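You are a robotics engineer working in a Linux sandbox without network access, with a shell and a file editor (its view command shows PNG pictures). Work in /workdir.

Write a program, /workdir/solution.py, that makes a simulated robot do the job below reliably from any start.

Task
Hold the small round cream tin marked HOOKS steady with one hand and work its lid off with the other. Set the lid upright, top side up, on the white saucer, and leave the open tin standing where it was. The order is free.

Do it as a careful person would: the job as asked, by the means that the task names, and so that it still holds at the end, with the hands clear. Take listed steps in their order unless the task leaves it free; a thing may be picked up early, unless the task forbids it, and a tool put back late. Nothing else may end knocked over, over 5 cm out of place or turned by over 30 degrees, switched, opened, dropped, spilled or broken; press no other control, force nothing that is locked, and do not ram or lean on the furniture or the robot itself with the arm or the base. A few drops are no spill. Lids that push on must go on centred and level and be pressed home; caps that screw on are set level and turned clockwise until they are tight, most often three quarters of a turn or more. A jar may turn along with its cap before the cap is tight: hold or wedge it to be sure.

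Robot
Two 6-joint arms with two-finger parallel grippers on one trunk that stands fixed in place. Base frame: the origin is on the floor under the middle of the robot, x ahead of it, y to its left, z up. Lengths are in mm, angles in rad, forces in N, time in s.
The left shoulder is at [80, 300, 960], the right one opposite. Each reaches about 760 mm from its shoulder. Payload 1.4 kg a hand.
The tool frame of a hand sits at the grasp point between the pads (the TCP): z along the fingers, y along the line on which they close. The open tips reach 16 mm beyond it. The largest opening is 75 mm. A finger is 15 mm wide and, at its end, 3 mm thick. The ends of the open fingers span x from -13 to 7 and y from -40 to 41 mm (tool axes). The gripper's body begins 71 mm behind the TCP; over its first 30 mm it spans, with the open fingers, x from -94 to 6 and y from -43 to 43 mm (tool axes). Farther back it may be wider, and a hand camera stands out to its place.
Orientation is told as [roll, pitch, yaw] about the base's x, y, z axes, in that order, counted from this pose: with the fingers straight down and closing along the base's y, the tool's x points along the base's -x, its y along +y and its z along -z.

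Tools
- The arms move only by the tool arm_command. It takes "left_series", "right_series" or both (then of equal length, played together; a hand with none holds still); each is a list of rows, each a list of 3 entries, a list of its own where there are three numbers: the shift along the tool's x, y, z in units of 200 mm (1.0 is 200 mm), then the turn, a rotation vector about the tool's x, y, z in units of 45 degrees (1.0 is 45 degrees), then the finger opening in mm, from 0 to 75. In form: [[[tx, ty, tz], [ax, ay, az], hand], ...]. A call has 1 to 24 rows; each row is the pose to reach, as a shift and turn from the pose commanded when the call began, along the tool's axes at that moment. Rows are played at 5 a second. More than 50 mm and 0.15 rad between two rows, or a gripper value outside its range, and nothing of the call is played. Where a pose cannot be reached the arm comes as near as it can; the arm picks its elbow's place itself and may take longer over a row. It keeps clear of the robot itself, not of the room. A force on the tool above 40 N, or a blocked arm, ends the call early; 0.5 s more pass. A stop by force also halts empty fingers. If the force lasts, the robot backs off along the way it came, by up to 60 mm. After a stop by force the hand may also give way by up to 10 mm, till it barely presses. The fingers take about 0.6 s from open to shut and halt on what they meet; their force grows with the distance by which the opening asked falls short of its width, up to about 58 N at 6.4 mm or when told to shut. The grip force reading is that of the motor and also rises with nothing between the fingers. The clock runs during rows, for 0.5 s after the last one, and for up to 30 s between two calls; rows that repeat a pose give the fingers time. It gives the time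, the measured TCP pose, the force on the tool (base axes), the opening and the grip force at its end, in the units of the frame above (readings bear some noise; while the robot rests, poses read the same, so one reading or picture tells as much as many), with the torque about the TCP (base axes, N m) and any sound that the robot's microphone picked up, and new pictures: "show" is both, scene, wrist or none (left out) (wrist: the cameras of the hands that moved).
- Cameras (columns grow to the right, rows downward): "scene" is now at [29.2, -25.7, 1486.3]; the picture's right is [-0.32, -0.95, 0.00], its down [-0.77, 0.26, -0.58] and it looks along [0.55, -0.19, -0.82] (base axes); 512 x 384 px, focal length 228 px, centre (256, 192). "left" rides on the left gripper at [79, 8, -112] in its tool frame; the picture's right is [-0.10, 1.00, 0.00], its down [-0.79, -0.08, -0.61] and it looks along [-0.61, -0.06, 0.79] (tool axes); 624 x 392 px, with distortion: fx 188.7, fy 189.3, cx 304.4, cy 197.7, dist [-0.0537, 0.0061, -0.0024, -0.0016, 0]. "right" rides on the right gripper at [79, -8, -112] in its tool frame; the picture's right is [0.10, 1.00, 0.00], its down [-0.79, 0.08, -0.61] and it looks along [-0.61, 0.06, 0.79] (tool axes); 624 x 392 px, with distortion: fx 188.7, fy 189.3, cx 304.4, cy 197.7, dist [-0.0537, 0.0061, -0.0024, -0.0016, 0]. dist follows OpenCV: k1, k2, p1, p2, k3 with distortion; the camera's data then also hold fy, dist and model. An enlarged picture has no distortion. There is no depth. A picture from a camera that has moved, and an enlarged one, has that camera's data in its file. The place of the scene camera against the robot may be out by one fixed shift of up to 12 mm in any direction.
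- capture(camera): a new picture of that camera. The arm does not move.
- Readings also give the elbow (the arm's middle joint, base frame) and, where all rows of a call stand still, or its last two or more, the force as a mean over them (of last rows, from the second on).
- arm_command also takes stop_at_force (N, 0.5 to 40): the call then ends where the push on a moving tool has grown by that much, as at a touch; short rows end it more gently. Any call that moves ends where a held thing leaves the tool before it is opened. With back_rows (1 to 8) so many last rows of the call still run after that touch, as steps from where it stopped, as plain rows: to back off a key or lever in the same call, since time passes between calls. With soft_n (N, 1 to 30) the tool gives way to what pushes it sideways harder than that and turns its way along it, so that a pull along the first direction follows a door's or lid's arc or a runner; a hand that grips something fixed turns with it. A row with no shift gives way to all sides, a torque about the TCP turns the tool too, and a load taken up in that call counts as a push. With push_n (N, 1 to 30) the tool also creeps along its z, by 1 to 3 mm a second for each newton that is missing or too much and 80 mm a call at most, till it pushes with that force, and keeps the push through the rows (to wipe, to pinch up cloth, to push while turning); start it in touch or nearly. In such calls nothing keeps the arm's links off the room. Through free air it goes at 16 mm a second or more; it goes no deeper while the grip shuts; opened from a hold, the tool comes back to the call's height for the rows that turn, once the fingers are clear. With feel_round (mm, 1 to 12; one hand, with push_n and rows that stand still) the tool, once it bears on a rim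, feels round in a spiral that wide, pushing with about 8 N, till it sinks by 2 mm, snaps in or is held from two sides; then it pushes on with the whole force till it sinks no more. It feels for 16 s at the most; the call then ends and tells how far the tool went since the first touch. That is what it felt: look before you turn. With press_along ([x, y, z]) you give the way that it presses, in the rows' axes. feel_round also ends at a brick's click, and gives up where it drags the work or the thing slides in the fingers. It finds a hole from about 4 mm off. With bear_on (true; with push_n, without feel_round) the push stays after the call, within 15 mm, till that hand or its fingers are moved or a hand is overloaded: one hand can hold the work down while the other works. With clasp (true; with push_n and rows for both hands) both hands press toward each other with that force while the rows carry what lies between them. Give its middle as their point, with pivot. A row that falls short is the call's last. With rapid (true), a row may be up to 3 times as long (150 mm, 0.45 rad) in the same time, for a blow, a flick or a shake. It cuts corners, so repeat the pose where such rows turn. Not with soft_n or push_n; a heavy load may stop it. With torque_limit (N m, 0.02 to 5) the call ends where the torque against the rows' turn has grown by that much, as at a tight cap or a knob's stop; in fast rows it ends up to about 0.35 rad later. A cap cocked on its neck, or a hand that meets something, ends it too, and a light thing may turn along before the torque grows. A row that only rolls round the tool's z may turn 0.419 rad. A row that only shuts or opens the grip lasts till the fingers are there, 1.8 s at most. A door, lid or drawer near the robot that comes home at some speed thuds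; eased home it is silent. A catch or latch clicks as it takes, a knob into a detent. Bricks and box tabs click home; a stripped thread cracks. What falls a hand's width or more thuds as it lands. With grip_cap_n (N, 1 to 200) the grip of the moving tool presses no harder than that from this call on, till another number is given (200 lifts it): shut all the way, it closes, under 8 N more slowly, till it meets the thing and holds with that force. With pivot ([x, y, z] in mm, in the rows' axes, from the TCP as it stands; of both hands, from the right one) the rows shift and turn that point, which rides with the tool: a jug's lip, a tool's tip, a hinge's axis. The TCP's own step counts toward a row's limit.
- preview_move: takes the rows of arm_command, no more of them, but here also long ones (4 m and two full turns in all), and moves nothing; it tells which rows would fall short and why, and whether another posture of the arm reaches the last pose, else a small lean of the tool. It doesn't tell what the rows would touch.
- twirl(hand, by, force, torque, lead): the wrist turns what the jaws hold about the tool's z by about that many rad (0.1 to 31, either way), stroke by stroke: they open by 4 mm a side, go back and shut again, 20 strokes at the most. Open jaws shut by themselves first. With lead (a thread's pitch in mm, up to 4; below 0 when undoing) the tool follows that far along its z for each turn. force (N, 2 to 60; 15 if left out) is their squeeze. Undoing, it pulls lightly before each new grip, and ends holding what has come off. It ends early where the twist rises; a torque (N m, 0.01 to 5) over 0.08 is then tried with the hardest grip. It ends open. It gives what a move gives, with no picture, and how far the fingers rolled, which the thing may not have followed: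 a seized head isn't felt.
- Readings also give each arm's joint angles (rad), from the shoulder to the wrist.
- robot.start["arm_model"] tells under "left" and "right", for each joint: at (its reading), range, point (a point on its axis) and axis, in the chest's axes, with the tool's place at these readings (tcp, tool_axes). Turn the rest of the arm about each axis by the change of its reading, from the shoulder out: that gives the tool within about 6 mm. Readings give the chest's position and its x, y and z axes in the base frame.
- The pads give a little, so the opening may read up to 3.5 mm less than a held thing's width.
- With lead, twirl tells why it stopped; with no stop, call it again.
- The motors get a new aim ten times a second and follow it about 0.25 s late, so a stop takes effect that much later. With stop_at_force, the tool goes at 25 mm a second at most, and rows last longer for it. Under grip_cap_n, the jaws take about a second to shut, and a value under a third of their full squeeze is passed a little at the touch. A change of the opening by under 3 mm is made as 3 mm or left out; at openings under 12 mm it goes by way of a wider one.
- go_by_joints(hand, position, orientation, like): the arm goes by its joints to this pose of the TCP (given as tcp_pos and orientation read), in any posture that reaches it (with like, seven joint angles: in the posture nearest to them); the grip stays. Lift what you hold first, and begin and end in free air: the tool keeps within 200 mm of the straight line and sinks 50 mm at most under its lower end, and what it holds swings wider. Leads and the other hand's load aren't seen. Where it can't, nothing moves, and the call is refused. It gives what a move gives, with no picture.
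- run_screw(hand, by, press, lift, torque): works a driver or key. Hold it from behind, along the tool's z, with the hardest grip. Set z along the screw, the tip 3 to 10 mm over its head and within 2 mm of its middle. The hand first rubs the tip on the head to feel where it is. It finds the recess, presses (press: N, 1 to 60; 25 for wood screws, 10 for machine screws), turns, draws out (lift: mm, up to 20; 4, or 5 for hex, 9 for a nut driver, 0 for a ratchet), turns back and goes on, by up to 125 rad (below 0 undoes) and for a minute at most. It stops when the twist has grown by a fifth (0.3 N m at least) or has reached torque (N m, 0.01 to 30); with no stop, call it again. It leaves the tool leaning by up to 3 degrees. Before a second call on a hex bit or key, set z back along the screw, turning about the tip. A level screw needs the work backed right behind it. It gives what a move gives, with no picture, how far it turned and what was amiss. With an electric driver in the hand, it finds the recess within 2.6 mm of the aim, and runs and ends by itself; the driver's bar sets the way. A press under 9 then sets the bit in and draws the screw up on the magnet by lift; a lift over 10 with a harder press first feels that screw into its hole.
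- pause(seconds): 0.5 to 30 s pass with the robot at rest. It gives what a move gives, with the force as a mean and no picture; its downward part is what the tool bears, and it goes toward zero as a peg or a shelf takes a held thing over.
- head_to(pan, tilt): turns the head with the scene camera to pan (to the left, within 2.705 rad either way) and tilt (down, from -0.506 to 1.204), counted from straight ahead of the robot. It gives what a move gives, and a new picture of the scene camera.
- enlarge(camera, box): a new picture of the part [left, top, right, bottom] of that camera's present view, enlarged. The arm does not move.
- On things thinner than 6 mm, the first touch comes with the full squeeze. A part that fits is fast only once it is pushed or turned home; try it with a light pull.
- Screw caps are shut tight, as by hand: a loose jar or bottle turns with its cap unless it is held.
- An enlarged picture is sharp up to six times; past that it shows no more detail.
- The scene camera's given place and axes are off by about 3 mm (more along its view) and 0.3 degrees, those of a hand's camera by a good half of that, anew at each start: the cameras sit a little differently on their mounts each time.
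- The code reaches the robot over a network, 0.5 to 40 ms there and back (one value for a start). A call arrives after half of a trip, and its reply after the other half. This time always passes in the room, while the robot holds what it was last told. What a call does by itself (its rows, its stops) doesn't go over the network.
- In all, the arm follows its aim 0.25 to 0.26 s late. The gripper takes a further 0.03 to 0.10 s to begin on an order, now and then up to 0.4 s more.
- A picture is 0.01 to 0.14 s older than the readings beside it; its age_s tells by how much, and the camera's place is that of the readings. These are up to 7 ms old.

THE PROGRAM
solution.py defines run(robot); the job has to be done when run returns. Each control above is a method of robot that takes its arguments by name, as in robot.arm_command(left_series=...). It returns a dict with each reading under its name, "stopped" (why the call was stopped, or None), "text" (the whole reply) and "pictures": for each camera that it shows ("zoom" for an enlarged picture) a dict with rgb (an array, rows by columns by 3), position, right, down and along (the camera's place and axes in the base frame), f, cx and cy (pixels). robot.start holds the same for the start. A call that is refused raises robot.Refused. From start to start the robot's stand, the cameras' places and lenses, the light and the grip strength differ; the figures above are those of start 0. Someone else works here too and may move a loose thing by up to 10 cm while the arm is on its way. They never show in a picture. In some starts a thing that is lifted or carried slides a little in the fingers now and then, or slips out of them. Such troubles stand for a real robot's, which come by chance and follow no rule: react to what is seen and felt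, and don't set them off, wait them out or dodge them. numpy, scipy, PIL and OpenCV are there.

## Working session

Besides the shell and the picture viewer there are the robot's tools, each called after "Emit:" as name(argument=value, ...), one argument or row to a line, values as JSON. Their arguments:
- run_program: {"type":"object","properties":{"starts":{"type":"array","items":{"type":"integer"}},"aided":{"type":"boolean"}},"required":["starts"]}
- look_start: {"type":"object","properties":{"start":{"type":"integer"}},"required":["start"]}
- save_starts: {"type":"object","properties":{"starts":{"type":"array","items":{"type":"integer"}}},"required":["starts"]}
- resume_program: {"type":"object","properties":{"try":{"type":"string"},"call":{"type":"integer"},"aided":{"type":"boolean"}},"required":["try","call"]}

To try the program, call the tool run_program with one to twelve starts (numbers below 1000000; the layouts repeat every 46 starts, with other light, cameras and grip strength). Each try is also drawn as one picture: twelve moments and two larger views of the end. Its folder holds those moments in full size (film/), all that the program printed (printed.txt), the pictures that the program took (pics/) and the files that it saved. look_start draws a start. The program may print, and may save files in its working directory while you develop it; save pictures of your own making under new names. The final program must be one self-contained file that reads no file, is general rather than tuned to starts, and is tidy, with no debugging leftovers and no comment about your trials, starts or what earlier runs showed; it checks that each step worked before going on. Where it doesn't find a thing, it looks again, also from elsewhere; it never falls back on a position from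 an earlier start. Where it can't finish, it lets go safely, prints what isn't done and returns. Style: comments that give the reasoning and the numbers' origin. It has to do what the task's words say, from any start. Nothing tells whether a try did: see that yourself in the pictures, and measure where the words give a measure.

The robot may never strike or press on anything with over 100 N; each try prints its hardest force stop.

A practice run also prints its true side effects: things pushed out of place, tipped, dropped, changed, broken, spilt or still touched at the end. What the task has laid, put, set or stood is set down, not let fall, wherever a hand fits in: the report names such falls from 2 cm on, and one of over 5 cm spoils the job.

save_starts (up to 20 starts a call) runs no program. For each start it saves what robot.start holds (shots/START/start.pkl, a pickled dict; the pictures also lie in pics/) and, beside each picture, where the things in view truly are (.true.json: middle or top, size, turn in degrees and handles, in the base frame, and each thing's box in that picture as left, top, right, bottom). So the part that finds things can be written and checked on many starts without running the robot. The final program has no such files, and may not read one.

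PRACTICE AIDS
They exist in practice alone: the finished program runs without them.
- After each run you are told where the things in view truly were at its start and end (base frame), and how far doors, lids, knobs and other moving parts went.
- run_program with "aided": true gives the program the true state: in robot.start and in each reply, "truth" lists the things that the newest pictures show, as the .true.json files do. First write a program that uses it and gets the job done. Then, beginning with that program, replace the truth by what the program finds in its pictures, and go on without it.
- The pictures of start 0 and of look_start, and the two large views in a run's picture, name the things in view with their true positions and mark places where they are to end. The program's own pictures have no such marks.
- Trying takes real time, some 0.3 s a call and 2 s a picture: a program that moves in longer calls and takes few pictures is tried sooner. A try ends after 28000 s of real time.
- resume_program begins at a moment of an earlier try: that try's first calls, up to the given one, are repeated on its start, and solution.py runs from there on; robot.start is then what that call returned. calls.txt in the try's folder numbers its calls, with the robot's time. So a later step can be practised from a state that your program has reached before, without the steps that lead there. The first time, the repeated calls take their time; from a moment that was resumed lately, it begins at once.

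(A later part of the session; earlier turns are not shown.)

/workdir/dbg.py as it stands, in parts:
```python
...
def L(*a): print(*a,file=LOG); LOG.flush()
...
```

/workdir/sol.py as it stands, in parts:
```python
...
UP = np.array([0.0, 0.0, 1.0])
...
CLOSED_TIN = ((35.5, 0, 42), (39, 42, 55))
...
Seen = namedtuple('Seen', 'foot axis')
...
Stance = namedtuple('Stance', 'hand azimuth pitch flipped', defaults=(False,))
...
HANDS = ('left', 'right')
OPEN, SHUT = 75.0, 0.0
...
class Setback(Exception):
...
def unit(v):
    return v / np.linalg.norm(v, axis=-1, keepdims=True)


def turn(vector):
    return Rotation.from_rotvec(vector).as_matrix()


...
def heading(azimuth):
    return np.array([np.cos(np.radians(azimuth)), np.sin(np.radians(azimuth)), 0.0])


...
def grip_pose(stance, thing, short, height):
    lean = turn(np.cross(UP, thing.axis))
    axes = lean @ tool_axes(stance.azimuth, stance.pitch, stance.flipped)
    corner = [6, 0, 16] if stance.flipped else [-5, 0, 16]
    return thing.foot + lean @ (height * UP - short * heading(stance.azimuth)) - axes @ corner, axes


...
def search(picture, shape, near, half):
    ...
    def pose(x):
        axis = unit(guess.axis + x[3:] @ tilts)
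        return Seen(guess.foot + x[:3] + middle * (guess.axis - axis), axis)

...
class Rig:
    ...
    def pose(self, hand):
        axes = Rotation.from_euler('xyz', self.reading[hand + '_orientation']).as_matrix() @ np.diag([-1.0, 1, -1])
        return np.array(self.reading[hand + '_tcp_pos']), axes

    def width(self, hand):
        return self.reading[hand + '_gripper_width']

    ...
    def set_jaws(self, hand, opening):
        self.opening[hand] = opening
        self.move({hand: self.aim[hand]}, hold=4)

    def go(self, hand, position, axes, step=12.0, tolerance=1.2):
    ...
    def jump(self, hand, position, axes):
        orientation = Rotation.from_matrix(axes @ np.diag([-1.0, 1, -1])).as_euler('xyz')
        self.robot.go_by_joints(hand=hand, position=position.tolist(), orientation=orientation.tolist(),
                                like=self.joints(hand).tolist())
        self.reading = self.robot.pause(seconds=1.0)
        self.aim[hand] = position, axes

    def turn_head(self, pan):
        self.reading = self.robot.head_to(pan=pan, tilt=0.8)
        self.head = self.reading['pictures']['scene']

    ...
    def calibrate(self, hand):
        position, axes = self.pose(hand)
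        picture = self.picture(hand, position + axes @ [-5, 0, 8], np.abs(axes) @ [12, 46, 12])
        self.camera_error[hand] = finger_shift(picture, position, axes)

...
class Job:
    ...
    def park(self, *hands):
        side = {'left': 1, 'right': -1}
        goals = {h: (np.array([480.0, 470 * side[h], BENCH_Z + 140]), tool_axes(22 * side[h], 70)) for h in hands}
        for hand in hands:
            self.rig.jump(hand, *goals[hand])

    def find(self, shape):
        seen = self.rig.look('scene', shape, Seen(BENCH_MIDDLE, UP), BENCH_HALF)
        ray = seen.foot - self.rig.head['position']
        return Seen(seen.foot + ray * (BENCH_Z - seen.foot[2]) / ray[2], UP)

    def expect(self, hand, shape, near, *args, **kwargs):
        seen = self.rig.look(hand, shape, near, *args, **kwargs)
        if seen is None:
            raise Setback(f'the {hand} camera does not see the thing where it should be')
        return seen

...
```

Emit:
run_program(
  starts=[1,2,3,4,5,6,7,8,9,10,11,12],
  aided=true,
)

```text
start 1: the program ran to its end; ended at 23 s after 29 calls; force stops 0; side effects: none; picture: runs/016_start1/film.png
truly, at the start (base frame, mm): tin middle [670.0, -100.0, 886.0], turned -90.0 degrees; pink-rimmed saucer middle [630.0, -300.0, 868.0], turned -90.0 degrees; tin lid middle [670.0, -100.0, 908.0], turned -90.0 degrees; marker pen middle [780.0, -410.0, 869.0], turned -82.0 degrees; contents card middle [805.0, -270.0, 860.0], turned -90.0 degrees; rabbit figurine middle [809.0, 371.0, 910.0], turned 160.0 degrees; rubber stamp middle [790.0, -120.0, 898.0], turned -90.0 degrees; wrapped bundle middle [830.0, 250.0, 888.0], turned -80.0 degrees
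truly, at the end (base frame, mm): tin middle [721.0, -93.0, 886.0], turned -162.0 degrees; tin lid middle [721.0, -93.0, 908.0], turned -162.0 degrees; rubber stamp middle [790.0, -120.0, 898.0], turned -90.0 degrees; pink-rimmed saucer middle [630.0, -300.0, 868.0], turned -90.0 degrees; contents card middle [805.0, -270.0, 860.0], turned -90.0 degrees; ink pad middle [875.0, -130.0, 866.0], turned -90.0 degrees; small parcel middle [832.0, 60.0, 905.0], turned -90.0 degrees; parcel scale tare key middle [960.0, -10.0, 895.0], slid to -0.0 (shut 0.0, open 3.0); marker pen middle [780.0, -410.0, 869.0], turned -82.0 degrees; teacup middle [811.0, 481.0, 891.0], turned 110.0 degrees; rabbit figurine middle [809.0, 371.0, 910.0], turned 160.0 degrees; teacup middle [819.0, 579.0, 891.0], turned -70.0 degrees; packing tape roll middle [890.0, -420.0, 884.0], turned -90.0 degrees; wrapped bundle middle [830.0, 250.0, 888.0], turned -80.0 degrees; label dial middle [1072.0, -198.0, 955.0], turned to 0.0 degrees (shut 0.0, open 180.0)
truly, parts that move: parcel scale tare key slides from 0 (shut) to 3 (open) mm: -0 at the start, -0 to -0 on the way, -0 at the end; label dial turns from 0 (shut) to 180 (open) degrees: 0 at the start, 0 to 0 on the way, 0 at the end
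EXC Setback('the right jaws shut to 0.0 mm')

start 2: the program ran to its end; ended at 61 s after 73 calls; force stops 0; side effects: none; picture: runs/016_start2/film.png
truly, at the start (base frame, mm): tin middle [670.0, -50.0, 886.0], turned -90.0 degrees; pink-rimmed saucer middle [630.0, -250.0, 868.0], turned -90.0 degrees; tin lid middle [670.0, -50.0, 908.0], turned -90.0 degrees; marker pen middle [780.0, -360.0, 869.0], turned -82.0 degrees; contents card middle [805.0, -220.0, 860.0], turned -90.0 degrees; rabbit figurine middle [809.0, 421.0, 910.0], turned 160.0 degrees; wrapped bundle middle [830.0, 300.0, 888.0], turned -80.0 degrees
truly, at the end (base frame, mm): tin middle [554.0, -37.0, 886.0], turned -23.0 degrees; tin lid middle [554.0, -37.0, 908.0], turned -23.0 degrees; rubber stamp middle [790.0, -70.0, 898.0], turned -90.0 degrees; small parcel middle [832.0, 110.0, 905.0], turned -90.0 degrees; pink-rimmed saucer middle [630.0, -250.0, 868.0], turned -90.0 degrees; marker pen middle [780.0, -360.0, 869.0], turned -82.0 degrees; ink pad middle [875.0, -80.0, 866.0], turned -90.0 degrees; contents card middle [805.0, -220.0, 860.0], turned -90.0 degrees; wrapped bundle middle [830.0, 300.0, 888.0], turned -80.0 degrees; hardware pouch middle [850.0, -518.0, 865.0]; parcel scale tare key middle [960.0, 40.0, 895.0], slid to -0.0 (shut 0.0, open 3.0); packing tape roll middle [890.0, -370.0, 884.0], turned -90.0 degrees
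truly, parts that move: parcel scale tare key slides from 0 (shut) to 3 (open) mm: -0 at the start, -0 to -0 on the way, -0 at the end; label dial turns from 0 (shut) to 180 (open) degrees: 0 at the start, 0 to 0 on the way, 0 at the end; label printer print key slides from 0 (shut) to 3 (open) mm: -0 at the start, -0 to -0 on the way, -0 at the end
EXC Setback('the left jaws shut to 0.0 mm')

start 3: the program ran to its end; ended at 52 s after 61 calls; force stops 0; side effects: none; picture: runs/016_start3/film.png
truly, at the start (base frame, mm): tin middle [670.0, 0.0, 886.0], turned -90.0 degrees; pink-rimmed saucer middle [630.0, -200.0, 868.0], turned -90.0 degrees; marker pen middle [780.0, -310.0, 869.0], turned -82.0 degrees; tin lid middle [670.0, 0.0, 908.0], turned -90.0 degrees; contents card middle [805.0, -170.0, 860.0], turned -90.0 degrees; wrapped bundle middle [830.0, 350.0, 888.0], turned -80.0 degrees; rabbit figurine middle [809.0, 471.0, 910.0], turned 160.0 degrees
truly, at the end (base frame, mm): tin middle [553.0, -49.0, 886.0], turned -56.0 degrees; tin lid middle [553.0, -49.0, 908.0], turned -56.0 degrees; rubber stamp middle [790.0, -20.0, 898.0], turned -90.0 degrees; pink-rimmed saucer middle [630.0, -200.0, 868.0], turned -90.0 degrees; small parcel middle [832.0, 160.0, 905.0], turned -90.0 degrees; contents card middle [805.0, -170.0, 860.0], turned -90.0 degrees; ink pad middle [875.0, -30.0, 866.0], turned -90.0 degrees; marker pen middle [780.0, -310.0, 869.0], turned -82.0 degrees; hardware pouch middle [850.0, -468.0, 865.0]; parcel scale tare key middle [960.0, 90.0, 895.0], slid to -0.0 (shut 0.0, open 3.0); wrapped bundle middle [830.0, 350.0, 888.0], turned -80.0 degrees
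truly, parts that move: parcel scale tare key slides from 0 (shut) to 3 (open) mm: -0 at the start, -0 to -0 on the way, -0 at the end; label dial turns from 0 (shut) to 180 (open) degrees: 0 at the start, 0 to 0 on the way, 0 at the end; label printer print key slides from 0 (shut) to 3 (open) mm: -0 at the start, -0 to -0 on the way, -0 at the end
EXC Setback('the left jaws shut to 0.0 mm')

start 4: the program ran to its end; ended at 24 s after 30 calls; force stops 0; side effects: none; picture: runs/016_start4/film.png
truly, at the start (base frame, mm): tin middle [670.0, -100.0, 886.0], turned -90.0 degrees; pink-rimmed saucer middle [630.0, -300.0, 868.0], turned -90.0 degrees; tin lid middle [670.0, -100.0, 908.0], turned -90.0 degrees; marker pen middle [780.0, -410.0, 869.0], turned -82.0 degrees; contents card middle [805.0, -270.0, 860.0], turned -90.0 degrees; rabbit figurine middle [809.0, 371.0, 910.0], turned 160.0 degrees; rubber stamp middle [790.0, -120.0, 898.0], turned -90.0 degrees; wrapped bundle middle [830.0, 250.0, 888.0], turned -80.0 degrees
truly, at the end (base frame, mm): tin middle [727.0, -82.0, 886.0], turned -68.0 degrees; tin lid middle [727.0, -82.0, 908.0], turned -68.0 degrees; rubber stamp middle [790.0, -120.0, 898.0], turned -90.0 degrees; pink-rimmed saucer middle [630.0, -300.0, 868.0], turned -90.0 degrees; ink pad middle [875.0, -130.0, 866.0], turned -90.0 degrees; contents card middle [805.0, -270.0, 860.0], turned -90.0 degrees; small parcel middle [832.0, 60.0, 905.0], turned -90.0 degrees; parcel scale tare key middle [960.0, -10.0, 895.0], slid to -0.0 (shut 0.0, open 3.0); marker pen middle [780.0, -410.0, 869.0], turned -82.0 degrees; teacup middle [811.0, 481.0, 891.0], turned 110.0 degrees; rabbit figurine middle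 [809.0, 371.0, 910.0], turned 160.0 degrees; teacup middle [819.0, 579.0, 891.0], turned -70.0 degrees; packing tape roll middle [890.0, -420.0, 884.0], turned -90.0 degrees; wrapped bundle middle [830.0, 250.0, 888.0], turned -80.0 degrees; label dial middle [1072.0, -198.0, 955.0], turned to 0.0 degrees (shut 0.0, open 180.0); label printer print key middle [1060.0, -275.0, 951.0], slid to -0.0 (shut 0.0, open 3.0)
truly, parts that move: parcel scale tare key slides from 0 (shut) to 3 (open) mm: -0 at the start, -0 to -0 on the way, -0 at the end; label dial turns from 0 (shut) to 180 (open) degrees: 0 at the start, 0 to 0 on the way, 0 at the end; label printer print key slides from 0 (shut) to 3 (open) mm: -0 at the start, -0 to -0 on the way, -0 at the end
EXC Setback('the right jaws shut to 0.0 mm')

start 5: the program ran to its end; ended at 25 s after 33 calls; force stops 0; side effects: none; picture: runs/016_start5/film.png
truly, at the start (base frame, mm): tin middle [670.0, -50.0, 886.0], turned -90.0 degrees; pink-rimmed saucer middle [630.0, -250.0, 868.0], turned -90.0 degrees; tin lid middle [670.0, -50.0, 908.0], turned -90.0 degrees; marker pen middle [780.0, -360.0, 869.0], turned -82.0 degrees; contents card middle [805.0, -220.0, 860.0], turned -90.0 degrees; rabbit figurine middle [809.0, 421.0, 910.0], turned 160.0 degrees; wrapped bundle middle [830.0, 300.0, 888.0], turned -80.0 degrees
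truly, at the end (base frame, mm): tin middle [703.0, -40.0, 886.0], turned -109.0 degrees; tin lid middle [703.0, -40.0, 908.0], turned -109.0 degrees; rubber stamp middle [790.0, -70.0, 898.0], turned -90.0 degrees; pink-rimmed saucer middle [630.0, -250.0, 868.0], turned -90.0 degrees; ink pad middle [875.0, -80.0, 866.0], turned -90.0 degrees; contents card middle [805.0, -220.0, 860.0], turned -90.0 degrees; small parcel middle [832.0, 110.0, 905.0], turned -90.0 degrees; marker pen middle [780.0, -360.0, 869.0], turned -82.0 degrees; rabbit figurine middle [809.0, 421.0, 910.0], turned 160.0 degrees; teacup middle [811.0, 531.0, 891.0], turned 110.0 degrees; teacup middle [819.0, 629.0, 891.0], turned -70.0 degrees; packing tape roll middle [890.0, -370.0, 884.0], turned -90.0 degrees; wrapped bundle middle [830.0, 300.0, 888.0], turned -80.0 degrees; label dial middle [1072.0, -148.0, 955.0], turned to 0.0 degrees (shut 0.0, open 180.0); label printer print key middle [1060.0, -225.0, 951.0], slid to -0.0 (shut 0.0, open 3.0)
truly, parts that move: parcel scale tare key slides from 0 (shut) to 3 (open) mm: -0 at the start, -0 to -0 on the way, -0 at the end; label dial turns from 0 (shut) to 180 (open) degrees: 0 at the start, 0 to 0 on the way, 0 at the end; label printer print key slides from 0 (shut) to 3 (open) mm: -0 at the start, -0 to -0 on the way, -0 at the end
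EXC Setback('the right jaws shut to 0.0 mm')

start 6: the program ran to its end; ended at 153 s after 171 calls; force stops 0; side effects: none; picture: runs/016_start6/film.png
truly, at the start (base frame, mm): tin middle [670.0, 0.0, 886.0], turned -90.0 degrees; pink-rimmed saucer middle [630.0, -200.0, 868.0], turned -90.0 degrees; marker pen middle [780.0, -310.0, 869.0], turned -82.0 degrees; tin lid middle [670.0, 0.0, 908.0], turned -90.0 degrees; contents card middle [805.0, -170.0, 860.0], turned -90.0 degrees; wrapped bundle middle [830.0, 350.0, 888.0], turned -80.0 degrees; rabbit figurine middle [809.0, 471.0, 910.0], turned 160.0 degrees
truly, at the end (base frame, mm): tin middle [679.0, 5.0, 886.0], turned -88.0 degrees; tin lid middle [633.0, -201.0, 875.0], turned -105.0 degrees; pink-rimmed saucer middle [630.0, -200.0, 868.0], turned -90.0 degrees; rabbit figurine middle [809.0, 471.0, 910.0], turned 160.0 degrees; marker pen middle [780.0, -310.0, 869.0], turned -82.0 degrees; teacup middle [811.0, 581.0, 891.0], turned 110.0 degrees; wrapped bundle middle [830.0, 350.0, 888.0], turned -80.0 degrees; hardware pouch middle [850.0, -468.0, 865.0]; teacup middle [819.0, 679.0, 891.0], turned -70.0 degrees
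truly, parts that move: parcel scale tare key slides from 0 (shut) to 3 (open) mm: -0 at the start, -0 to -0 on the way, -0 at the end; label dial turns from 0 (shut) to 180 (open) degrees: 0 at the start, 0 to 0 on the way, 0 at the end; label printer print key slides from 0 (shut) to 3 (open) mm: -0 at the start, -0 to -0 on the way, -0 at the end; label printer switch turns from 0 (shut) to 50 (open) degrees: -0 at the start, -0 to -0 on the way, -0 at the end
pull calls 8

start 7: the program ran to its end; ended at 19 s after 23 calls; force stops 0; side effects: none; picture: runs/016_start7/film.png
truly, at the start (base frame, mm): tin middle [670.0, -100.0, 886.0], turned -90.0 degrees; pink-rimmed saucer middle [630.0, -300.0, 868.0], turned -90.0 degrees; tin lid middle [670.0, -100.0, 908.0], turned -90.0 degrees; marker pen middle [780.0, -410.0, 869.0], turned -82.0 degrees; contents card middle [805.0, -270.0, 860.0], turned -90.0 degrees; rabbit figurine middle [809.0, 371.0, 910.0], turned 160.0 degrees; rubber stamp middle [790.0, -120.0, 898.0], turned -90.0 degrees; wrapped bundle middle [830.0, 250.0, 888.0], turned -80.0 degrees
truly, at the end (base frame, mm): tin middle [698.0, -91.0, 886.0], turned -90.0 degrees; tin lid middle [698.0, -91.0, 908.0], turned -90.0 degrees; rubber stamp middle [790.0, -120.0, 898.0], turned -90.0 degrees; pink-rimmed saucer middle [630.0, -300.0, 868.0], turned -90.0 degrees; contents card middle [805.0, -270.0, 860.0], turned -90.0 degrees; ink pad middle [875.0, -130.0, 866.0], turned -90.0 degrees; small parcel middle [832.0, 60.0, 905.0], turned -90.0 degrees; parcel scale tare key middle [960.0, -10.0, 895.0], slid to -0.0 (shut 0.0, open 3.0); marker pen middle [780.0, -410.0, 869.0], turned -82.0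 degrees; teacup middle [811.0, 481.0, 891.0], turned 110.0 degrees; rabbit figurine middle [809.0, 371.0, 910.0], turned 160.0 degrees; teacup middle [819.0, 579.0, 891.0], turned -70.0 degrees; packing tape roll middle [890.0, -420.0, 884.0], turned -90.0 degrees; wrapped bundle middle [830.0, 250.0, 888.0], turned -80.0 degrees; label dial middle [1072.0, -198.0, 955.0], turned to 0.0 degrees (shut 0.0, open 180.0); label printer print key middle [1060.0, -275.0, 951.0], slid to -0.0 (shut 0.0, open 3.0)
truly, parts that move: parcel scale tare key slides from 0 (shut) to 3 (open) mm: -0 at the start, -0 to -0 on the way, -0 at the end; label dial turns from 0 (shut) to 180 (open) degrees: 0 at the start, 0 to 0 on the way, 0 at the end; label printer print key slides from 0 (shut) to 3 (open) mm: -0 at the start, -0 to -0 on the way, -0 at the end
EXC Setback('the right jaws shut to 0.0 mm')

start 8: the program ran to its end; ended at 145 s after 164 calls; force stops 0; side effects: none; picture: runs/016_start8/film.png
truly, at the start (base frame, mm): tin middle [670.0, -50.0, 886.0], turned -90.0 degrees; pink-rimmed saucer middle [630.0, -250.0, 868.0], turned -90.0 degrees; tin lid middle [670.0, -50.0, 908.0], turned -90.0 degrees; marker pen middle [780.0, -360.0, 869.0], turned -82.0 degrees; contents card middle [805.0, -220.0, 860.0], turned -90.0 degrees; rabbit figurine middle [809.0, 421.0, 910.0], turned 160.0 degrees; wrapped bundle middle [830.0, 300.0, 888.0], turned -80.0 degrees
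truly, at the end (base frame, mm): tin middle [673.0, -48.0, 886.0], turned -90.0 degrees; tin lid middle [635.0, -249.0, 875.0], turned -108.0 degrees; pink-rimmed saucer middle [630.0, -250.0, 868.0], turned -90.0 degrees; marker pen middle [780.0, -360.0, 869.0], turned -82.0 degrees; rabbit figurine middle [809.0, 421.0, 910.0], turned 160.0 degrees; teacup middle [811.0, 531.0, 891.0], turned 110.0 degrees; teacup middle [819.0, 629.0, 891.0], turned -70.0 degrees; hardware pouch middle [850.0, -518.0, 865.0]; wrapped bundle middle [830.0, 300.0, 888.0], turned -80.0 degrees; contents card middle [805.0, -220.0, 860.0], turned -90.0 degrees; packing tape roll middle [890.0, -370.0, 884.0], turned -90.0 degrees
truly, parts that move: parcel scale tare key slides from 0 (shut) to 3 (open) mm: -0 at the start, -0 to -0 on the way, -0 at the end; label dial turns from 0 (shut) to 180 (open) degrees: 0 at the start, 0 to 0 on the way, 0 at the end; label printer print key slides from 0 (shut) to 3 (open) mm: -0 at the start, -0 to -0 on the way, -0 at the end; label printer switch turns from 0 (shut) to 50 (open) degrees: -0 at the start, -0 to -0 on the way, -0 at the end
pull calls 6

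start 9: the program ran to its end; ended at 55 s after 63 calls; force stops 0; side effects: none; picture: runs/016_start9/film.png
truly, at the start (base frame, mm): tin middle [670.0, 0.0, 886.0], turned -90.0 degrees; pink-rimmed saucer middle [630.0, -200.0, 868.0], turned -90.0 degrees; marker pen middle [780.0, -310.0, 869.0], turned -82.0 degrees; tin lid middle [670.0, 0.0, 908.0], turned -90.0 degrees; contents card middle [805.0, -170.0, 860.0], turned -90.0 degrees; wrapped bundle middle [830.0, 350.0, 888.0], turned -80.0 degrees; rabbit figurine middle [809.0, 471.0, 910.0], turned 160.0 degrees
truly, at the end (base frame, mm): tin middle [562.0, -80.0, 886.0], turned 41.0 degrees; tin lid middle [562.0, -80.0, 908.0], turned 41.0 degrees; rubber stamp middle [790.0, -20.0, 898.0], turned -90.0 degrees; pink-rimmed saucer middle [630.0, -200.0, 868.0], turned -90.0 degrees; small parcel middle [832.0, 160.0, 905.0], turned -90.0 degrees; contents card middle [805.0, -170.0, 860.0], turned -90.0 degrees; ink pad middle [875.0, -30.0, 866.0], turned -90.0 degrees; marker pen middle [780.0, -310.0, 869.0], turned -82.0 degrees; hardware pouch middle [850.0, -468.0, 865.0]; parcel scale tare key middle [960.0, 90.0, 895.0], slid to -0.0 (shut 0.0, open 3.0); wrapped bundle middle [830.0, 350.0, 888.0], turned -80.0 degrees
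truly, parts that move: parcel scale tare key slides from 0 (shut) to 3 (open) mm: -0 at the start, -0 to -0 on the way, -0 at the end; label dial turns from 0 (shut) to 180 (open) degrees: 0 at the start, 0 to 0 on the way, 0 at the end; label printer print key slides from 0 (shut) to 3 (open) mm: -0 at the start, -0 to -0 on the way, -0 at the end
EXC Setback('the left jaws shut to 0.0 mm')

start 10: the program ran to its end; ended at 135 s after 151 calls; force stops 0; side effects: none; picture: runs/016_start10/film.png
truly, at the start (base frame, mm): tin middle [670.0, -100.0, 886.0], turned -90.0 degrees; pink-rimmed saucer middle [630.0, -300.0, 868.0], turned -90.0 degrees; tin lid middle [670.0, -100.0, 908.0], turned -90.0 degrees; marker pen middle [780.0, -410.0, 869.0], turned -82.0 degrees; contents card middle [805.0, -270.0, 860.0], turned -90.0 degrees; rabbit figurine middle [809.0, 371.0, 910.0], turned 160.0 degrees; rubber stamp middle [790.0, -120.0, 898.0], turned -90.0 degrees; wrapped bundle middle [830.0, 250.0, 888.0], turned -80.0 degrees
truly, at the end (base frame, mm): tin middle [675.0, -98.0, 886.0], turned -95.0 degrees; tin lid middle [633.0, -300.0, 875.0], turned -116.0 degrees; pink-rimmed saucer middle [630.0, -300.0, 868.0], turned -90.0 degrees; marker pen middle [780.0, -410.0, 869.0], turned -82.0 degrees; teacup middle [811.0, 481.0, 891.0], turned 110.0 degrees; rabbit figurine middle [809.0, 371.0, 910.0], turned 160.0 degrees; teacup middle [819.0, 579.0, 891.0], turned -70.0 degrees; hardware pouch middle [850.0, -568.0, 865.0]; contents card middle [805.0, -270.0, 860.0], turned -90.0 degrees; wrapped bundle middle [830.0, 250.0, 888.0], turned -80.0 degrees; packing tape roll middle [890.0, -420.0, 884.0],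 turned -90.0 degrees
truly, parts that move: parcel scale tare key slides from 0 (shut) to 3 (open) mm: -0 at the start, -0 to -0 on the way, -0 at the end; label dial turns from 0 (shut) to 180 (open) degrees: 0 at the start, 0 to 0 on the way, 0 at the end; label printer print key slides from 0 (shut) to 3 (open) mm: -0 at the start, -0 to -0 on the way, -0 at the end; label printer switch turns from 0 (shut) to 50 (open) degrees: -0 at the start, -0 to -0 on the way, -0 at the end
pull calls 7

start 11: the program ran to its end; ended at 80 s after 91 calls; force stops 0; side effects: tin is still touched; tin/cap is still touched; picture: runs/016_start11/film.png
truly, at the start (base frame, mm): tin middle [670.0, -50.0, 886.0], turned -90.0 degrees; pink-rimmed saucer middle [630.0, -250.0, 868.0], turned -90.0 degrees; tin lid middle [670.0, -50.0, 908.0], turned -90.0 degrees; marker pen middle [780.0, -360.0, 869.0], turned -82.0 degrees; contents card middle [805.0, -220.0, 860.0], turned -90.0 degrees; rabbit figurine middle [809.0, 421.0, 910.0], turned 160.0 degrees; wrapped bundle middle [830.0, 300.0, 888.0], turned -80.0 degrees
truly, at the end (base frame, mm): tin middle [547.0, 18.0, 886.0], turned -34.0 degrees; tin lid middle [752.0, -359.0, 906.0], turned -118.0 degrees; marker pen middle [780.0, -360.0, 869.0], turned -82.0 degrees; pink-rimmed saucer middle [630.0, -250.0, 868.0], turned -90.0 degrees; contents card middle [805.0, -220.0, 860.0], turned -90.0 degrees; packing tape roll middle [890.0, -370.0, 884.0], turned -90.0 degrees; hardware pouch middle [850.0, -518.0, 865.0]; rubber stamp middle [790.0, -70.0, 898.0], turned -90.0 degrees; small parcel middle [832.0, 110.0, 905.0], turned -90.0 degrees; tape measure middle [1030.0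, -430.0, 893.0], turned -60.0 degrees; ink pad middle [875.0, -80.0, 866.0], turned -90.0 degrees; label printer switch middle [1050.0, -270.0, 959.0], turned to -0.0 degrees (shut 0.0, open 50.0); label printer print key middle [1060.0, -225.0, 951.0], slid to -0.0 (shut 0.0, open 3.0); wrapped bundle middle [830.0, 300.0, 888.0], turned -80.0 degrees; label printer middle [1095.0, -200.0, 902.0], turned -90.0 degrees; parcel scale tare key middle [960.0, 40.0, 895.0], slid to -0.0 (shut 0.0, open 3.0)
truly, parts that move: parcel scale tare key slides from 0 (shut) to 3 (open) mm: -0 at the start, -0 to -0 on the way, -0 at the end; label dial turns from 0 (shut) to 180 (open) degrees: 0 at the start, 0 to 0 on the way, 0 at the end; label printer print key slides from 0 (shut) to 3 (open) mm: -0 at the start, -0 to -0 on the way, -0 at the end; label printer switch turns from 0 (shut) to 50 (open) degrees: -0 at the start, -0 to -0 on the way, -0 at the end
pull calls 7
EXC Setback('a move ended early (out of reach)')

start 12: the program ran to its end; ended at 52 s after 59 calls; force stops 0; side effects: none; picture: runs/016_start12/film.png
truly, at the start (base frame, mm): tin middle [670.0, 0.0, 886.0], turned -90.0 degrees; pink-rimmed saucer middle [630.0, -200.0, 868.0], turned -90.0 degrees; marker pen middle [780.0, -310.0, 869.0], turned -82.0 degrees; tin lid middle [670.0, 0.0, 908.0], turned -90.0 degrees; contents card middle [805.0, -170.0, 860.0], turned -90.0 degrees; wrapped bundle middle [830.0, 350.0, 888.0], turned -80.0 degrees; rabbit figurine middle [809.0, 471.0, 910.0], turned 160.0 degrees
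truly, at the end (base frame, mm): tin middle [544.0, -44.0, 886.0], turned -57.0 degrees; tin lid middle [544.0, -44.0, 908.0], turned -57.0 degrees; rubber stamp middle [790.0, -20.0, 898.0], turned -90.0 degrees; pink-rimmed saucer middle [630.0, -200.0, 868.0], turned -90.0 degrees; small parcel middle [832.0, 160.0, 905.0], turned -90.0 degrees; contents card middle [805.0, -170.0, 860.0], turned -90.0 degrees; ink pad middle [875.0, -30.0, 866.0], turned -90.0 degrees; marker pen middle [780.0, -310.0, 869.0], turned -82.0 degrees; hardware pouch middle [850.0, -468.0, 865.0]; parcel scale tare key middle [960.0, 90.0, 895.0], slid to -0.0 (shut 0.0, open 3.0); wrapped bundle middle [830.0, 350.0, 888.0], turned -80.0 degrees
truly, parts that move: parcel scale tare key slides from 0 (shut) to 3 (open) mm: -0 at the start, -0 to -0 on the way, -0 at the end; label dial turns from 0 (shut) to 180 (open) degrees: 0 at the start, 0 to 0 on the way, 0 at the end
EXC Setback('the left jaws shut to 0.0 mm')
```

```bash
cd /workdir && cat > closes.py <<'E'
import sys,re,glob,numpy as np
from sol import *
np.set_printoptions(precision=1,suppress=True)
for d in sorted(glob.glob(f'runs/{sys.argv[1]}_start*'),key=lambda s:int(s.split('start')[1])):
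    Ls=open(d+'/log.txt').read().split('\n'); cal={l.split()[1]:l.split(None,2)[2] for l in Ls if l.startswith('calib')}
    for i,l in enumerate(Ls):
        if l.startswith('TAKE'): az,th=eval(l.split(None,3)[3])[0]
        if l.startswith('  jaws') and 'RELEASE' not in Ls[i-1]:
            v=lambda s:np.array([float(x) for x in s.split()])
            m=re.search(r'(left|right) #(\d+) (\w+) \[(.*?)\] ax\[(.*?)\] q=(\S+)',Ls[i-1]); h=m[1]
            a=np.radians(v(m[5])); t=Seen(v(m[4]),unit(np.r_[a,1])); p=v(re.search(r'p=\[(.*?)\]',Ls[i-2])[1])
            g=grip_pose(Stance(h,az,th,h=='left'),t,0,0)[0]; e=p-g; u=turn(np.cross(UP,t.axis))@heading(az)
            print(d[8:],h,m[3],f"th={th} s={-e@u:.1f} side={e@np.cross(t.axis,u):.1f} h={e@t.axis:.1f} q={m[6]}",re.search(r'w=.*',l)[0],'cal',cal[h],'ax',m[5])
E
python3 closes.py 016
```

```text
_start1 right CLOSED_TIN th=40 s=13.6 side=0.3 h=51.2 q=0.92 w=0.0 g=42.4 cal [ 0.1 -0.5 -1.4] ax -2.8  1.9
_start2 right CLOSED_TIN th=40 s=13.7 side=0.8 h=46.7 q=0.78 w=69.5 g=57.4 cal [ 0.5  0.8 -1.3] ax -0.2 -3.6
_start2 left TIN_TOP th=52 s=7.0 side=0.1 h=15.3 q=0.75 w=0.0 g=44.3 cal [2.3 1.7 2.4] ax -1.6 -1.3
_start3 right CLOSED_TIN th=37 s=13.8 side=-1.0 h=46.1 q=0.75 w=69.9 g=59.5 cal [-2.   1.9  1.2] ax  4.2 -1.3
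_start3 left TIN_TOP th=52 s=6.6 side=-0.6 h=16.4 q=0.75 w=0.0 g=45.9 cal [-1.9  0.4  3.2] ax 2.1 2.2
_start4 right CLOSED_TIN th=40 s=13.2 side=0.2 h=48.4 q=0.92 w=0.0 g=43.4 cal [ 4.3  0.2 -1.4] ax -0.4  0.2
_start5 right CLOSED_TIN th=40 s=13.7 side=-0.8 h=47.1 q=0.92 w=0.0 g=40.2 cal [ 2.3  0.4 -3.5] ax  0.8 -2.8
_start6 right CLOSED_TIN th=37 s=14.0 side=0.3 h=48.2 q=0.77 w=70.4 g=51.8 cal [ 0.9  1.1 -3.9] ax -3.1 -2.1
_start6 left TIN_TOP th=52 s=6.3 side=-0.1 h=17.1 q=0.75 w=65.1 g=51.6 cal [ 1.3 -2.   3.4] ax -0.1  2.3
_start6 right CLOSED_TIN th=40 s=13.3 side=-0.9 h=51.3 q=0.73 w=71.5 g=51.5 cal [ 0.9  1.1 -3.9] ax -3.1 -2.4
_start6 right OPEN_TIN th=37 s=4.6 side=-0.3 h=39.8 q=0.80 w=64.4 g=52.4 cal [ 0.9  1.1 -3.9] ax -3.  -2.2
_start7 right CLOSED_TIN th=40 s=13.6 side=0.3 h=48.3 q=0.85 w=0.0 g=40.7 cal [ 0.8  1.5 -0.1] ax -1.4 -1.7
_start8 right CLOSED_TIN th=40 s=12.5 side=-0.4 h=49.1 q=0.88 w=71.2 g=51.7 cal [-1.  -0.1  1.1] ax -3.6 -3. 
_start8 left TIN_TOP th=52 s=6.1 side=0.8 h=15.7 q=0.73 w=64.7 g=51.9 cal [-0.9  0.3 -0.2] ax -1.5  2.1
_start8 right CLOSED_TIN th=40 s=12.9 side=0.3 h=46.0 q=0.75 w=70.7 g=51.8 cal [-1.  -0.1  1.1] ax -3.1 -2.4
_start8 right OPEN_TIN th=40 s=4.9 side=-0.9 h=38.7 q=0.76 w=64.5 g=51.6 cal [-1.  -0.1  1.1] ax -3.  -2.1
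_start9 right CLOSED_TIN th=37 s=13.3 side=-0.4 h=49.6 q=0.88 w=71.0 g=58.6 cal [ 2.3 -2.5 -1.6] ax -2.3  0.2
_start9 left TIN_TOP th=52 s=6.9 side=-0.7 h=18.7 q=0.79 w=0.0 g=45.3 cal [-0.6 -0.1  1.2] ax 0.6 0.9
_start10 right CLOSED_TIN th=40 s=13.6 side=-0.6 h=49.0 q=0.86 w=68.5 g=49.3 cal [0.3 0.2 0.8] ax -0.1 -2.2
_start10 left TIN_TOP th=52 s=6.6 side=1.0 h=17.8 q=0.73 w=64.5 g=50.7 cal [ 1.2 -0.3  0.6] ax 1.1 1.7
_start10 right CLOSED_TIN th=40 s=13.3 side=-0.2 h=49.4 q=0.80 w=71.5 g=50.9 cal [0.3 0.2 0.8] ax  0.6 -2.2
_start10 right OPEN_TIN th=40 s=3.8 side=-0.2 h=39.8 q=0.76 w=64.5 g=50.8 cal [0.3 0.2 0.8] ax  0.7 -1.7
_start11 right CLOSED_TIN th=40 s=13.0 side=-1.0 h=48.0 q=0.85 w=70.3 g=53.1 cal [-2.3 -1.5  2.1] ax  0.5 -2.1
_start11 left TIN_TOP th=52 s=7.2 side=0.5 h=14.0 q=0.73 w=64.4 g=52.3 cal [-1.2 -0.2  2.7] ax 1.1 0.3
_start11 right CLOSED_TIN th=40 s=12.2 side=-0.4 h=45.7 q=0.78 w=70.7 g=53.0 cal [-2.3 -1.5  2.1] ax  1.7 -0.3
_start12 right CLOSED_TIN th=37 s=12.8 side=-1.2 h=50.1 q=0.83 w=70.7 g=55.5 cal [-1.3 -0.5  1.4] ax -2.1 -2.6
_start12 left TIN_TOP th=52 s=7.1 side=-0.4 h=19.5 q=0.81 w=0.0 g=42.7 cal [-0.8 -0.3  3.9] ax -4.2  2.5
```

```bash
cd /workdir && tail -4 runs/016_start7/calls.txt; tail -3 runs/016_start12/calls.txt; cat > solution.py <<'E'
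import numpy as np
def run(robot):
    S=robot.start; h='left' if S['left_tcp_pos'][1]<200 else 'right'
    def tru():
        T=robot.capture(camera=h)['truth']; return [(t['centre'],t['yaw'],t['tilt']) for t in T if t['name']=='tin']
    print(tru())
    for cap in (5,10,15,20,25,30,40,50,200):
        r=robot.arm_command(**{h+'_series':[[[0,0,0],[0,0,0],0]]*8},grip_cap_n=cap)
        print(cap,r[h+'_gripper_width'],r[h+'_grasp_force'],tru())
        if r[h+'_gripper_width']<30: break
E
```

```text
20 15.8 s arm_command
21 16.5 s arm_command
22 16.6 s enlarge
23 18.7 s arm_command
57 50.0 s arm_command
58 50.1 s enlarge
59 52.2 s arm_command
```

Emit:
resume_program(
  try="016_start7",
  call=21,
  aided=true,
)

```text
start 7: the program ran to its end; ended at 22 s after 5 calls; force stops 0; side effects: none; picture: runs/017_start7/film.png
truly, at the start (base frame, mm): tin middle [670.0, -100.0, 886.0], turned -90.0 degrees; pink-rimmed saucer middle [630.0, -300.0, 868.0], turned -90.0 degrees; tin lid middle [670.0, -100.0, 908.0], turned -90.0 degrees; marker pen middle [780.0, -410.0, 869.0], turned -82.0 degrees; contents card middle [805.0, -270.0, 860.0], turned -90.0 degrees; rabbit figurine middle [809.0, 371.0, 910.0], turned 160.0 degrees; rubber stamp middle [790.0, -120.0, 898.0], turned -90.0 degrees; wrapped bundle middle [830.0, 250.0, 888.0], turned -80.0 degrees
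truly, at the end (base frame, mm): tin middle [699.0, -90.0, 886.0], turned -91.0 degrees; tin lid middle [699.0, -90.0, 908.0], turned -91.0 degrees; rubber stamp middle [790.0, -120.0, 898.0], turned -90.0 degrees; pink-rimmed saucer middle [630.0, -300.0, 868.0], turned -90.0 degrees; contents card middle [805.0, -270.0, 860.0], turned -90.0 degrees; ink pad middle [875.0, -130.0, 866.0], turned -90.0 degrees; small parcel middle [832.0, 60.0, 905.0], turned -90.0 degrees; marker pen middle [780.0, -410.0, 869.0], turned -82.0 degrees; teacup middle [811.0, 481.0, 891.0], turned 110.0 degrees; rabbit figurine middle [809.0, 371.0, 910.0], turned 160.0 degrees; teacup middle [819.0, 579.0, 891.0], turned -70.0 degrees; packing tape roll middle [890.0, -420.0, 884.0], turned -90.0 degrees; wrapped bundle middle [830.0, 250.0, 888.0], turned -80.0 degrees; label dial middle [1072.0, -198.0, 955.0], turned to 0.0 degrees (shut 0.0, open 180.0); label printer print key middle [1060.0, -275.0, 951.0], slid to -0.0 (shut 0.0, open 3.0)
truly, parts that move: parcel scale tare key slides from 0 (shut) to 3 (open) mm: -0 at the start, -0 to -0 on the way, -0 at the end; label dial turns from 0 (shut) to 180 (open) degrees: 0 at the start, 0 to 0 on the way, 0 at the end; label printer print key slides from 0 (shut) to 3 (open) mm: -0 at the start, -0 to -0 on the way, -0 at the end
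[([670.0, -99.0, 886.0], -89.0, 0)]
5 36.0 0.1 [([695.0, -92.0, 886.0], -91.0, 0)]
10 0.8 0.1 [([699.0, -90.0, 886.0], -91.0, 0)]
```

Emit:
resume_program(
  try="016_start12",
  call=57,
  aided=true,
)

```text
start 12: the program ran to its end; ended at 64 s after 13 calls; force stops 0; side effects: none; picture: runs/018_start12/film.png
truly, at the start (base frame, mm): tin middle [670.0, 0.0, 886.0], turned -90.0 degrees; pink-rimmed saucer middle [630.0, -200.0, 868.0], turned -90.0 degrees; marker pen middle [780.0, -310.0, 869.0], turned -82.0 degrees; tin lid middle [670.0, 0.0, 908.0], turned -90.0 degrees; contents card middle [805.0, -170.0, 860.0], turned -90.0 degrees; wrapped bundle middle [830.0, 350.0, 888.0], turned -80.0 degrees; rabbit figurine middle [809.0, 471.0, 910.0], turned 160.0 degrees
truly, at the end (base frame, mm): tin middle [551.0, -12.0, 886.0], turned -40.0 degrees; tin lid middle [551.0, -12.0, 908.0], turned -40.0 degrees; rubber stamp middle [790.0, -20.0, 898.0], turned -90.0 degrees; pink-rimmed saucer middle [630.0, -200.0, 868.0], turned -90.0 degrees; small parcel middle [832.0, 160.0, 905.0], turned -90.0 degrees; contents card middle [805.0, -170.0, 860.0], turned -90.0 degrees; ink pad middle [875.0, -30.0, 866.0], turned -90.0 degrees; marker pen middle [780.0, -310.0, 869.0], turned -82.0 degrees; hardware pouch middle [850.0, -468.0, 865.0]; parcel scale tare key middle [960.0, 90.0, 895.0], slid to -0.0 (shut 0.0, open 3.0); wrapped bundle middle [830.0, 350.0, 888.0], turned -80.0 degrees
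truly, parts that move: label dial turns from 0 (shut) to 180 (open) degrees: 0 at the start, 0 to 0 on the way, 0 at the end; parcel scale tare key slides from 0 (shut) to 3 (open) mm: -0 at the start, -0 to -0 on the way, -0 at the end
[([547.0, 17.0, 886.0], -36.0, 0)]
5 64.0 5.7 [([547.0, 16.0, 886.0], -38.0, 0)]
10 61.4 8.4 [([547.0, 14.0, 886.0], -42.0, 0)]
15 57.4 10.4 [([548.0, 8.0, 886.0], -44.0, 0)]
20 53.6 15.9 [([548.0, 4.0, 886.0], -43.0, 0)]
25 53.6 22.1 [([549.0, 4.0, 886.0], -43.0, 0)]
30 2.6 0.1 [([551.0, -12.0, 886.0], -40.0, 0)]
```

```bash
cd /workdir && cat > expA.py <<'E'

def T(robot,h,name='tin'):
    t=[t for t in robot.capture(camera=h)['truth'] if t['name']==name][0]; return np.array(t['centre'][:2]),t['yaw']
def geom(rig,h,thing):
    p,R=rig.pose(h); t=p+R@([6,0,16] if R[2,0]>0 else [-5,0,16]); f,a=thing; u=unit(R[:,2]-a*(R[:,2]@a))
    return f"s={(f-t)@u:.1f} side={(f-t)@np.cross(a,u):.1f} h={(t-f)@a:.1f}"
def exp(self):
    rig=self.rig; rig.turn_head(0); self.park(*HANDS); rig.calibrate('right'); thing=self.find(CLOSED_TIN); h='right'
    st_=Stance(h,0,40); rig.jump(h,*grip_pose(st_,thing,93,110)); thing=self.expect(h,CLOSED_TIN,thing,(40,40,25),.1)
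    rig.go(h,*grip_pose(st_,thing,68,76),tolerance=4); thing=self.expect(h,CLOSED_TIN,thing,lean=.1)
    for az in range(0,48,3):
        st_=Stance(h,az,40)
        rig.go(h,*grip_pose(st_,thing,24,49),tolerance=2); thing=self.expect(h,CLOSED_TIN,thing)
        rig.go(h,*grip_pose(st_,thing,13,48),8); thing=self.expect(h,CLOSED_TIN,thing); g0=geom(rig,h,thing)
        yaw=[t for t in STATE['truth'] if t['name']=='tin'][0]['yaw']; out=[]
        for w in (71,68,65):
            rig.set_jaws(h,w); out.append((rig.width(h),rig.reading[h+'_grasp_force']))
            if w<70 and out[-1][1]<8: break
        thing=self.expect(h,CLOSED_TIN,thing); yaw2=[t for t in STATE['truth'] if t['name']=='tin'][0]['yaw']
        L('RES',az,'phase',az-yaw,g0,out,geom(rig,h,thing),'dyaw',yaw2-yaw)
        rig.set_jaws(h,OPEN)
Job.run=exp
E
cat sol.py dbg.py expA.py > solution.py
```

```text
(no output)
```

Emit:
run_program(
  starts=[7,4],
  aided=true,
)

```text
start 7: the program ran to its end; ended at 166 s after 183 calls; force stops 0; side effects: none; picture: runs/019_start7/film.png
truly, at the start (base frame, mm): tin middle [670.0, -100.0, 886.0], turned -90.0 degrees; pink-rimmed saucer middle [630.0, -300.0, 868.0], turned -90.0 degrees; tin lid middle [670.0, -100.0, 908.0], turned -90.0 degrees; marker pen middle [780.0, -410.0, 869.0], turned -82.0 degrees; contents card middle [805.0, -270.0, 860.0], turned -90.0 degrees; rabbit figurine middle [809.0, 371.0, 910.0], turned 160.0 degrees; rubber stamp middle [790.0, -120.0, 898.0], turned -90.0 degrees; wrapped bundle middle [830.0, 250.0, 888.0], turned -80.0 degrees
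truly, at the end (base frame, mm): tin middle [730.0, -86.0, 886.0], turned -91.0 degrees; tin lid middle [730.0, -86.0, 908.0], turned -91.0 degrees; rubber stamp middle [790.0, -120.0, 898.0], turned -90.0 degrees; ink pad middle [875.0, -130.0, 866.0], turned -90.0 degrees; contents card middle [805.0, -270.0, 860.0], turned -90.0 degrees; pink-rimmed saucer middle [630.0, -300.0, 868.0], turned -90.0 degrees; small parcel middle [832.0, 60.0, 905.0], turned -90.0 degrees; parcel scale tare key middle [960.0, -10.0, 895.0], slid to -0.0 (shut 0.0, open 3.0); marker pen middle [780.0, -410.0, 869.0], turned -82.0 degrees; teacup middle [811.0, 481.0, 891.0], turned 110.0 degrees; rabbit figurine middle [809.0, 371.0, 910.0], turned 160.0 degrees; packing tape roll middle [890.0, -420.0, 884.0], turned -90.0 degrees; teacup middle [819.0, 579.0, 891.0], turned -70.0 degrees; wrapped bundle middle [830.0, 250.0, 888.0], turned -80.0 degrees; label dial middle [1072.0, -198.0, 955.0], turned to 0.0 degrees (shut 0.0, open 180.0); label printer print key middle [1060.0, -275.0, 951.0], slid to -0.0 (shut 0.0, open 3.0)
truly, parts that move: parcel scale tare key slides from 0 (shut) to 3 (open) mm: -0 at the start, -0 to -0 on the way, -0 at the end; label dial turns from 0 (shut) to 180 (open) degrees: 0 at the start, 0 to 0 on the way, 0 at the end; label printer print key slides from 0 (shut) to 3 (open) mm: -0 at the start, -0 to -0 on the way, -0 at the end
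EXC Setback('a move ended early (stopped in row 2 (right hand): the held thing left the tool; the commanded pose is now the measured one)')

start 4: the program ran to its end; ended at 81 s after 86 calls; force stops 0; side effects: none; picture: runs/019_start4/film.png
truly, at the start (base frame, mm): tin middle [670.0, -100.0, 886.0], turned -90.0 degrees; pink-rimmed saucer middle [630.0, -300.0, 868.0], turned -90.0 degrees; tin lid middle [670.0, -100.0, 908.0], turned -90.0 degrees; marker pen middle [780.0, -410.0, 869.0], turned -82.0 degrees; contents card middle [805.0, -270.0, 860.0], turned -90.0 degrees; rabbit figurine middle [809.0, 371.0, 910.0], turned 160.0 degrees; rubber stamp middle [790.0, -120.0, 898.0], turned -90.0 degrees; wrapped bundle middle [830.0, 250.0, 888.0], turned -80.0 degrees
truly, at the end (base frame, mm): tin middle [709.0, -96.0, 886.0], turned -70.0 degrees; tin lid middle [709.0, -96.0, 908.0], turned -70.0 degrees; rubber stamp middle [790.0, -120.0, 898.0], turned -90.0 degrees; pink-rimmed saucer middle [630.0, -300.0, 868.0], turned -90.0 degrees; ink pad middle [875.0, -130.0, 866.0], turned -90.0 degrees; contents card middle [805.0, -270.0, 860.0], turned -90.0 degrees; small parcel middle [832.0, 60.0, 905.0], turned -90.0 degrees; parcel scale tare key middle [960.0, -10.0, 895.0], slid to -0.0 (shut 0.0, open 3.0); marker pen middle [780.0, -410.0, 869.0], turned -82.0 degrees; teacup middle [811.0, 481.0, 891.0], turned 110.0 degrees; rabbit figurine middle [809.0, 371.0, 910.0], turned 160.0 degrees; teacup middle [819.0, 579.0, 891.0], turned -70.0 degrees; packing tape roll middle [890.0, -420.0, 884.0], turned -90.0 degrees; wrapped bundle middle [830.0, 250.0, 888.0], turned -80.0 degrees; label dial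 middle [1072.0, -198.0, 955.0], turned to 0.0 degrees (shut 0.0, open 180.0); label printer print key middle [1060.0, -275.0, 951.0], slid to -0.0 (shut 0.0, open 3.0)
truly, parts that move: parcel scale tare key slides from 0 (shut) to 3 (open) mm: -0 at the start, -0 to -0 on the way, -0 at the end; label dial turns from 0 (shut) to 180 (open) degrees: 0 at the start, 0 to 0 on the way, 0 at the end; label printer print key slides from 0 (shut) to 3 (open) mm: -0 at the start, -0 to -0 on the way, -0 at the end
EXC Setback('a move ended early (stopped in row 1 (right hand): the held thing left the tool; the commanded pose is now the measured one)')
```

```bash
cd /workdir && grep -h RES runs/019_start7/log.txt runs/019_start4/log.txt
```

```text
RES 0 phase 88.0 s=14.1 side=0.8 h=47.5 [(71.6, 3.8), (70.4, 19.7), (70.4, 31.1)] s=15.0 side=0.1 h=47.8 dyaw -2.0
RES 3 phase 92.0 s=12.7 side=0.6 h=48.8 [(72.4, 7.6), (72.0, 25.1), (71.6, 41.0)] s=12.8 side=-0.1 h=48.5 dyaw 0.0
RES 6 phase 95.0 s=13.1 side=0.5 h=49.5 [(72.4, 7.6), (72.0, 23.7), (71.6, 41.4)] s=13.3 side=-0.1 h=50.1 dyaw 0.0
RES 9 phase 98.0 s=13.4 side=-0.0 h=49.0 [(72.4, 8.7), (72.0, 28.6), (71.6, 51.3)] s=13.2 side=-0.5 h=49.0 dyaw 0.0
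RES 12 phase 101.0 s=13.7 side=0.8 h=47.3 [(71.2, 0.1), (68.0, 0.1)] s=25.5 side=0.6 h=48.3 dyaw -5.0
RES 15 phase 108.0 s=12.2 side=0.5 h=48.5 [(72.0, 5.2), (69.6, 14.8), (69.6, 30.4)] s=16.6 side=-0.1 h=48.4 dyaw -7.0
RES 18 phase 118.0 s=13.0 side=0.7 h=49.5 [(72.0, 6.1), (71.6, 23.5), (71.2, 40.8)] s=12.8 side=-0.2 h=49.1 dyaw 0.0
RES 21 phase 121.0 s=12.5 side=0.2 h=47.6 [(72.4, 7.2), (71.2, 18.9), (70.8, 31.4)] s=14.1 side=-0.3 h=47.7 dyaw 3.0
RES 24 phase 122.0 s=15.0 side=0.1 h=47.6 [(72.0, 4.5), (70.8, 20.5), (70.4, 31.1)] s=15.1 side=-0.3 h=49.3 dyaw 1.0
RES 27 phase 125.0 s=14.2 side=0.6 h=47.1 [(71.2, 0.8), (67.2, 0.6)] s=20.0 side=-0.2 h=47.2 dyaw -3.0
RES 30 phase 132.0 s=13.6 side=-0.5 h=49.0 [(71.2, 0.0), (68.0, 0.0)] s=20.8 side=-0.9 h=49.0 dyaw 6.0
RES 33 phase 130.0 s=15.0 side=-0.3 h=49.2 [(71.2, 0.9), (67.2, 0.0)] s=21.5 side=-0.2 h=46.8 dyaw 1.0
RES 0 phase 89.0 s=13.9 side=-0.4 h=48.2 [(71.8, 4.8), (71.4, 26.5), (69.9, 33.5)] s=14.8 side=-0.3 h=47.7 dyaw -2.0
RES 3 phase 93.0 s=13.5 side=0.9 h=46.4 [(71.8, 4.2), (70.7, 23.7), (70.7, 34.5)] s=14.1 side=-0.0 h=46.2 dyaw 1.0
RES 6 phase 94.0 s=13.6 side=0.7 h=47.2 [(71.8, 4.3), (70.7, 22.7), (70.3, 33.9)] s=14.5 side=-0.5 h=47.1 dyaw 1.0
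RES 9 phase 96.0 s=12.9 side=-0.0 h=48.8 [(72.2, 6.9), (71.8, 27.1), (71.4, 45.9)] s=12.8 side=-0.0 h=48.9 dyaw 0.0
RES 12 phase 99.0 s=13.3 side=-0.7 h=48.0 [(72.2, 8.3), (71.8, 26.7), (71.4, 45.5)] s=13.2 side=-0.4 h=47.8 dyaw 0.0
```

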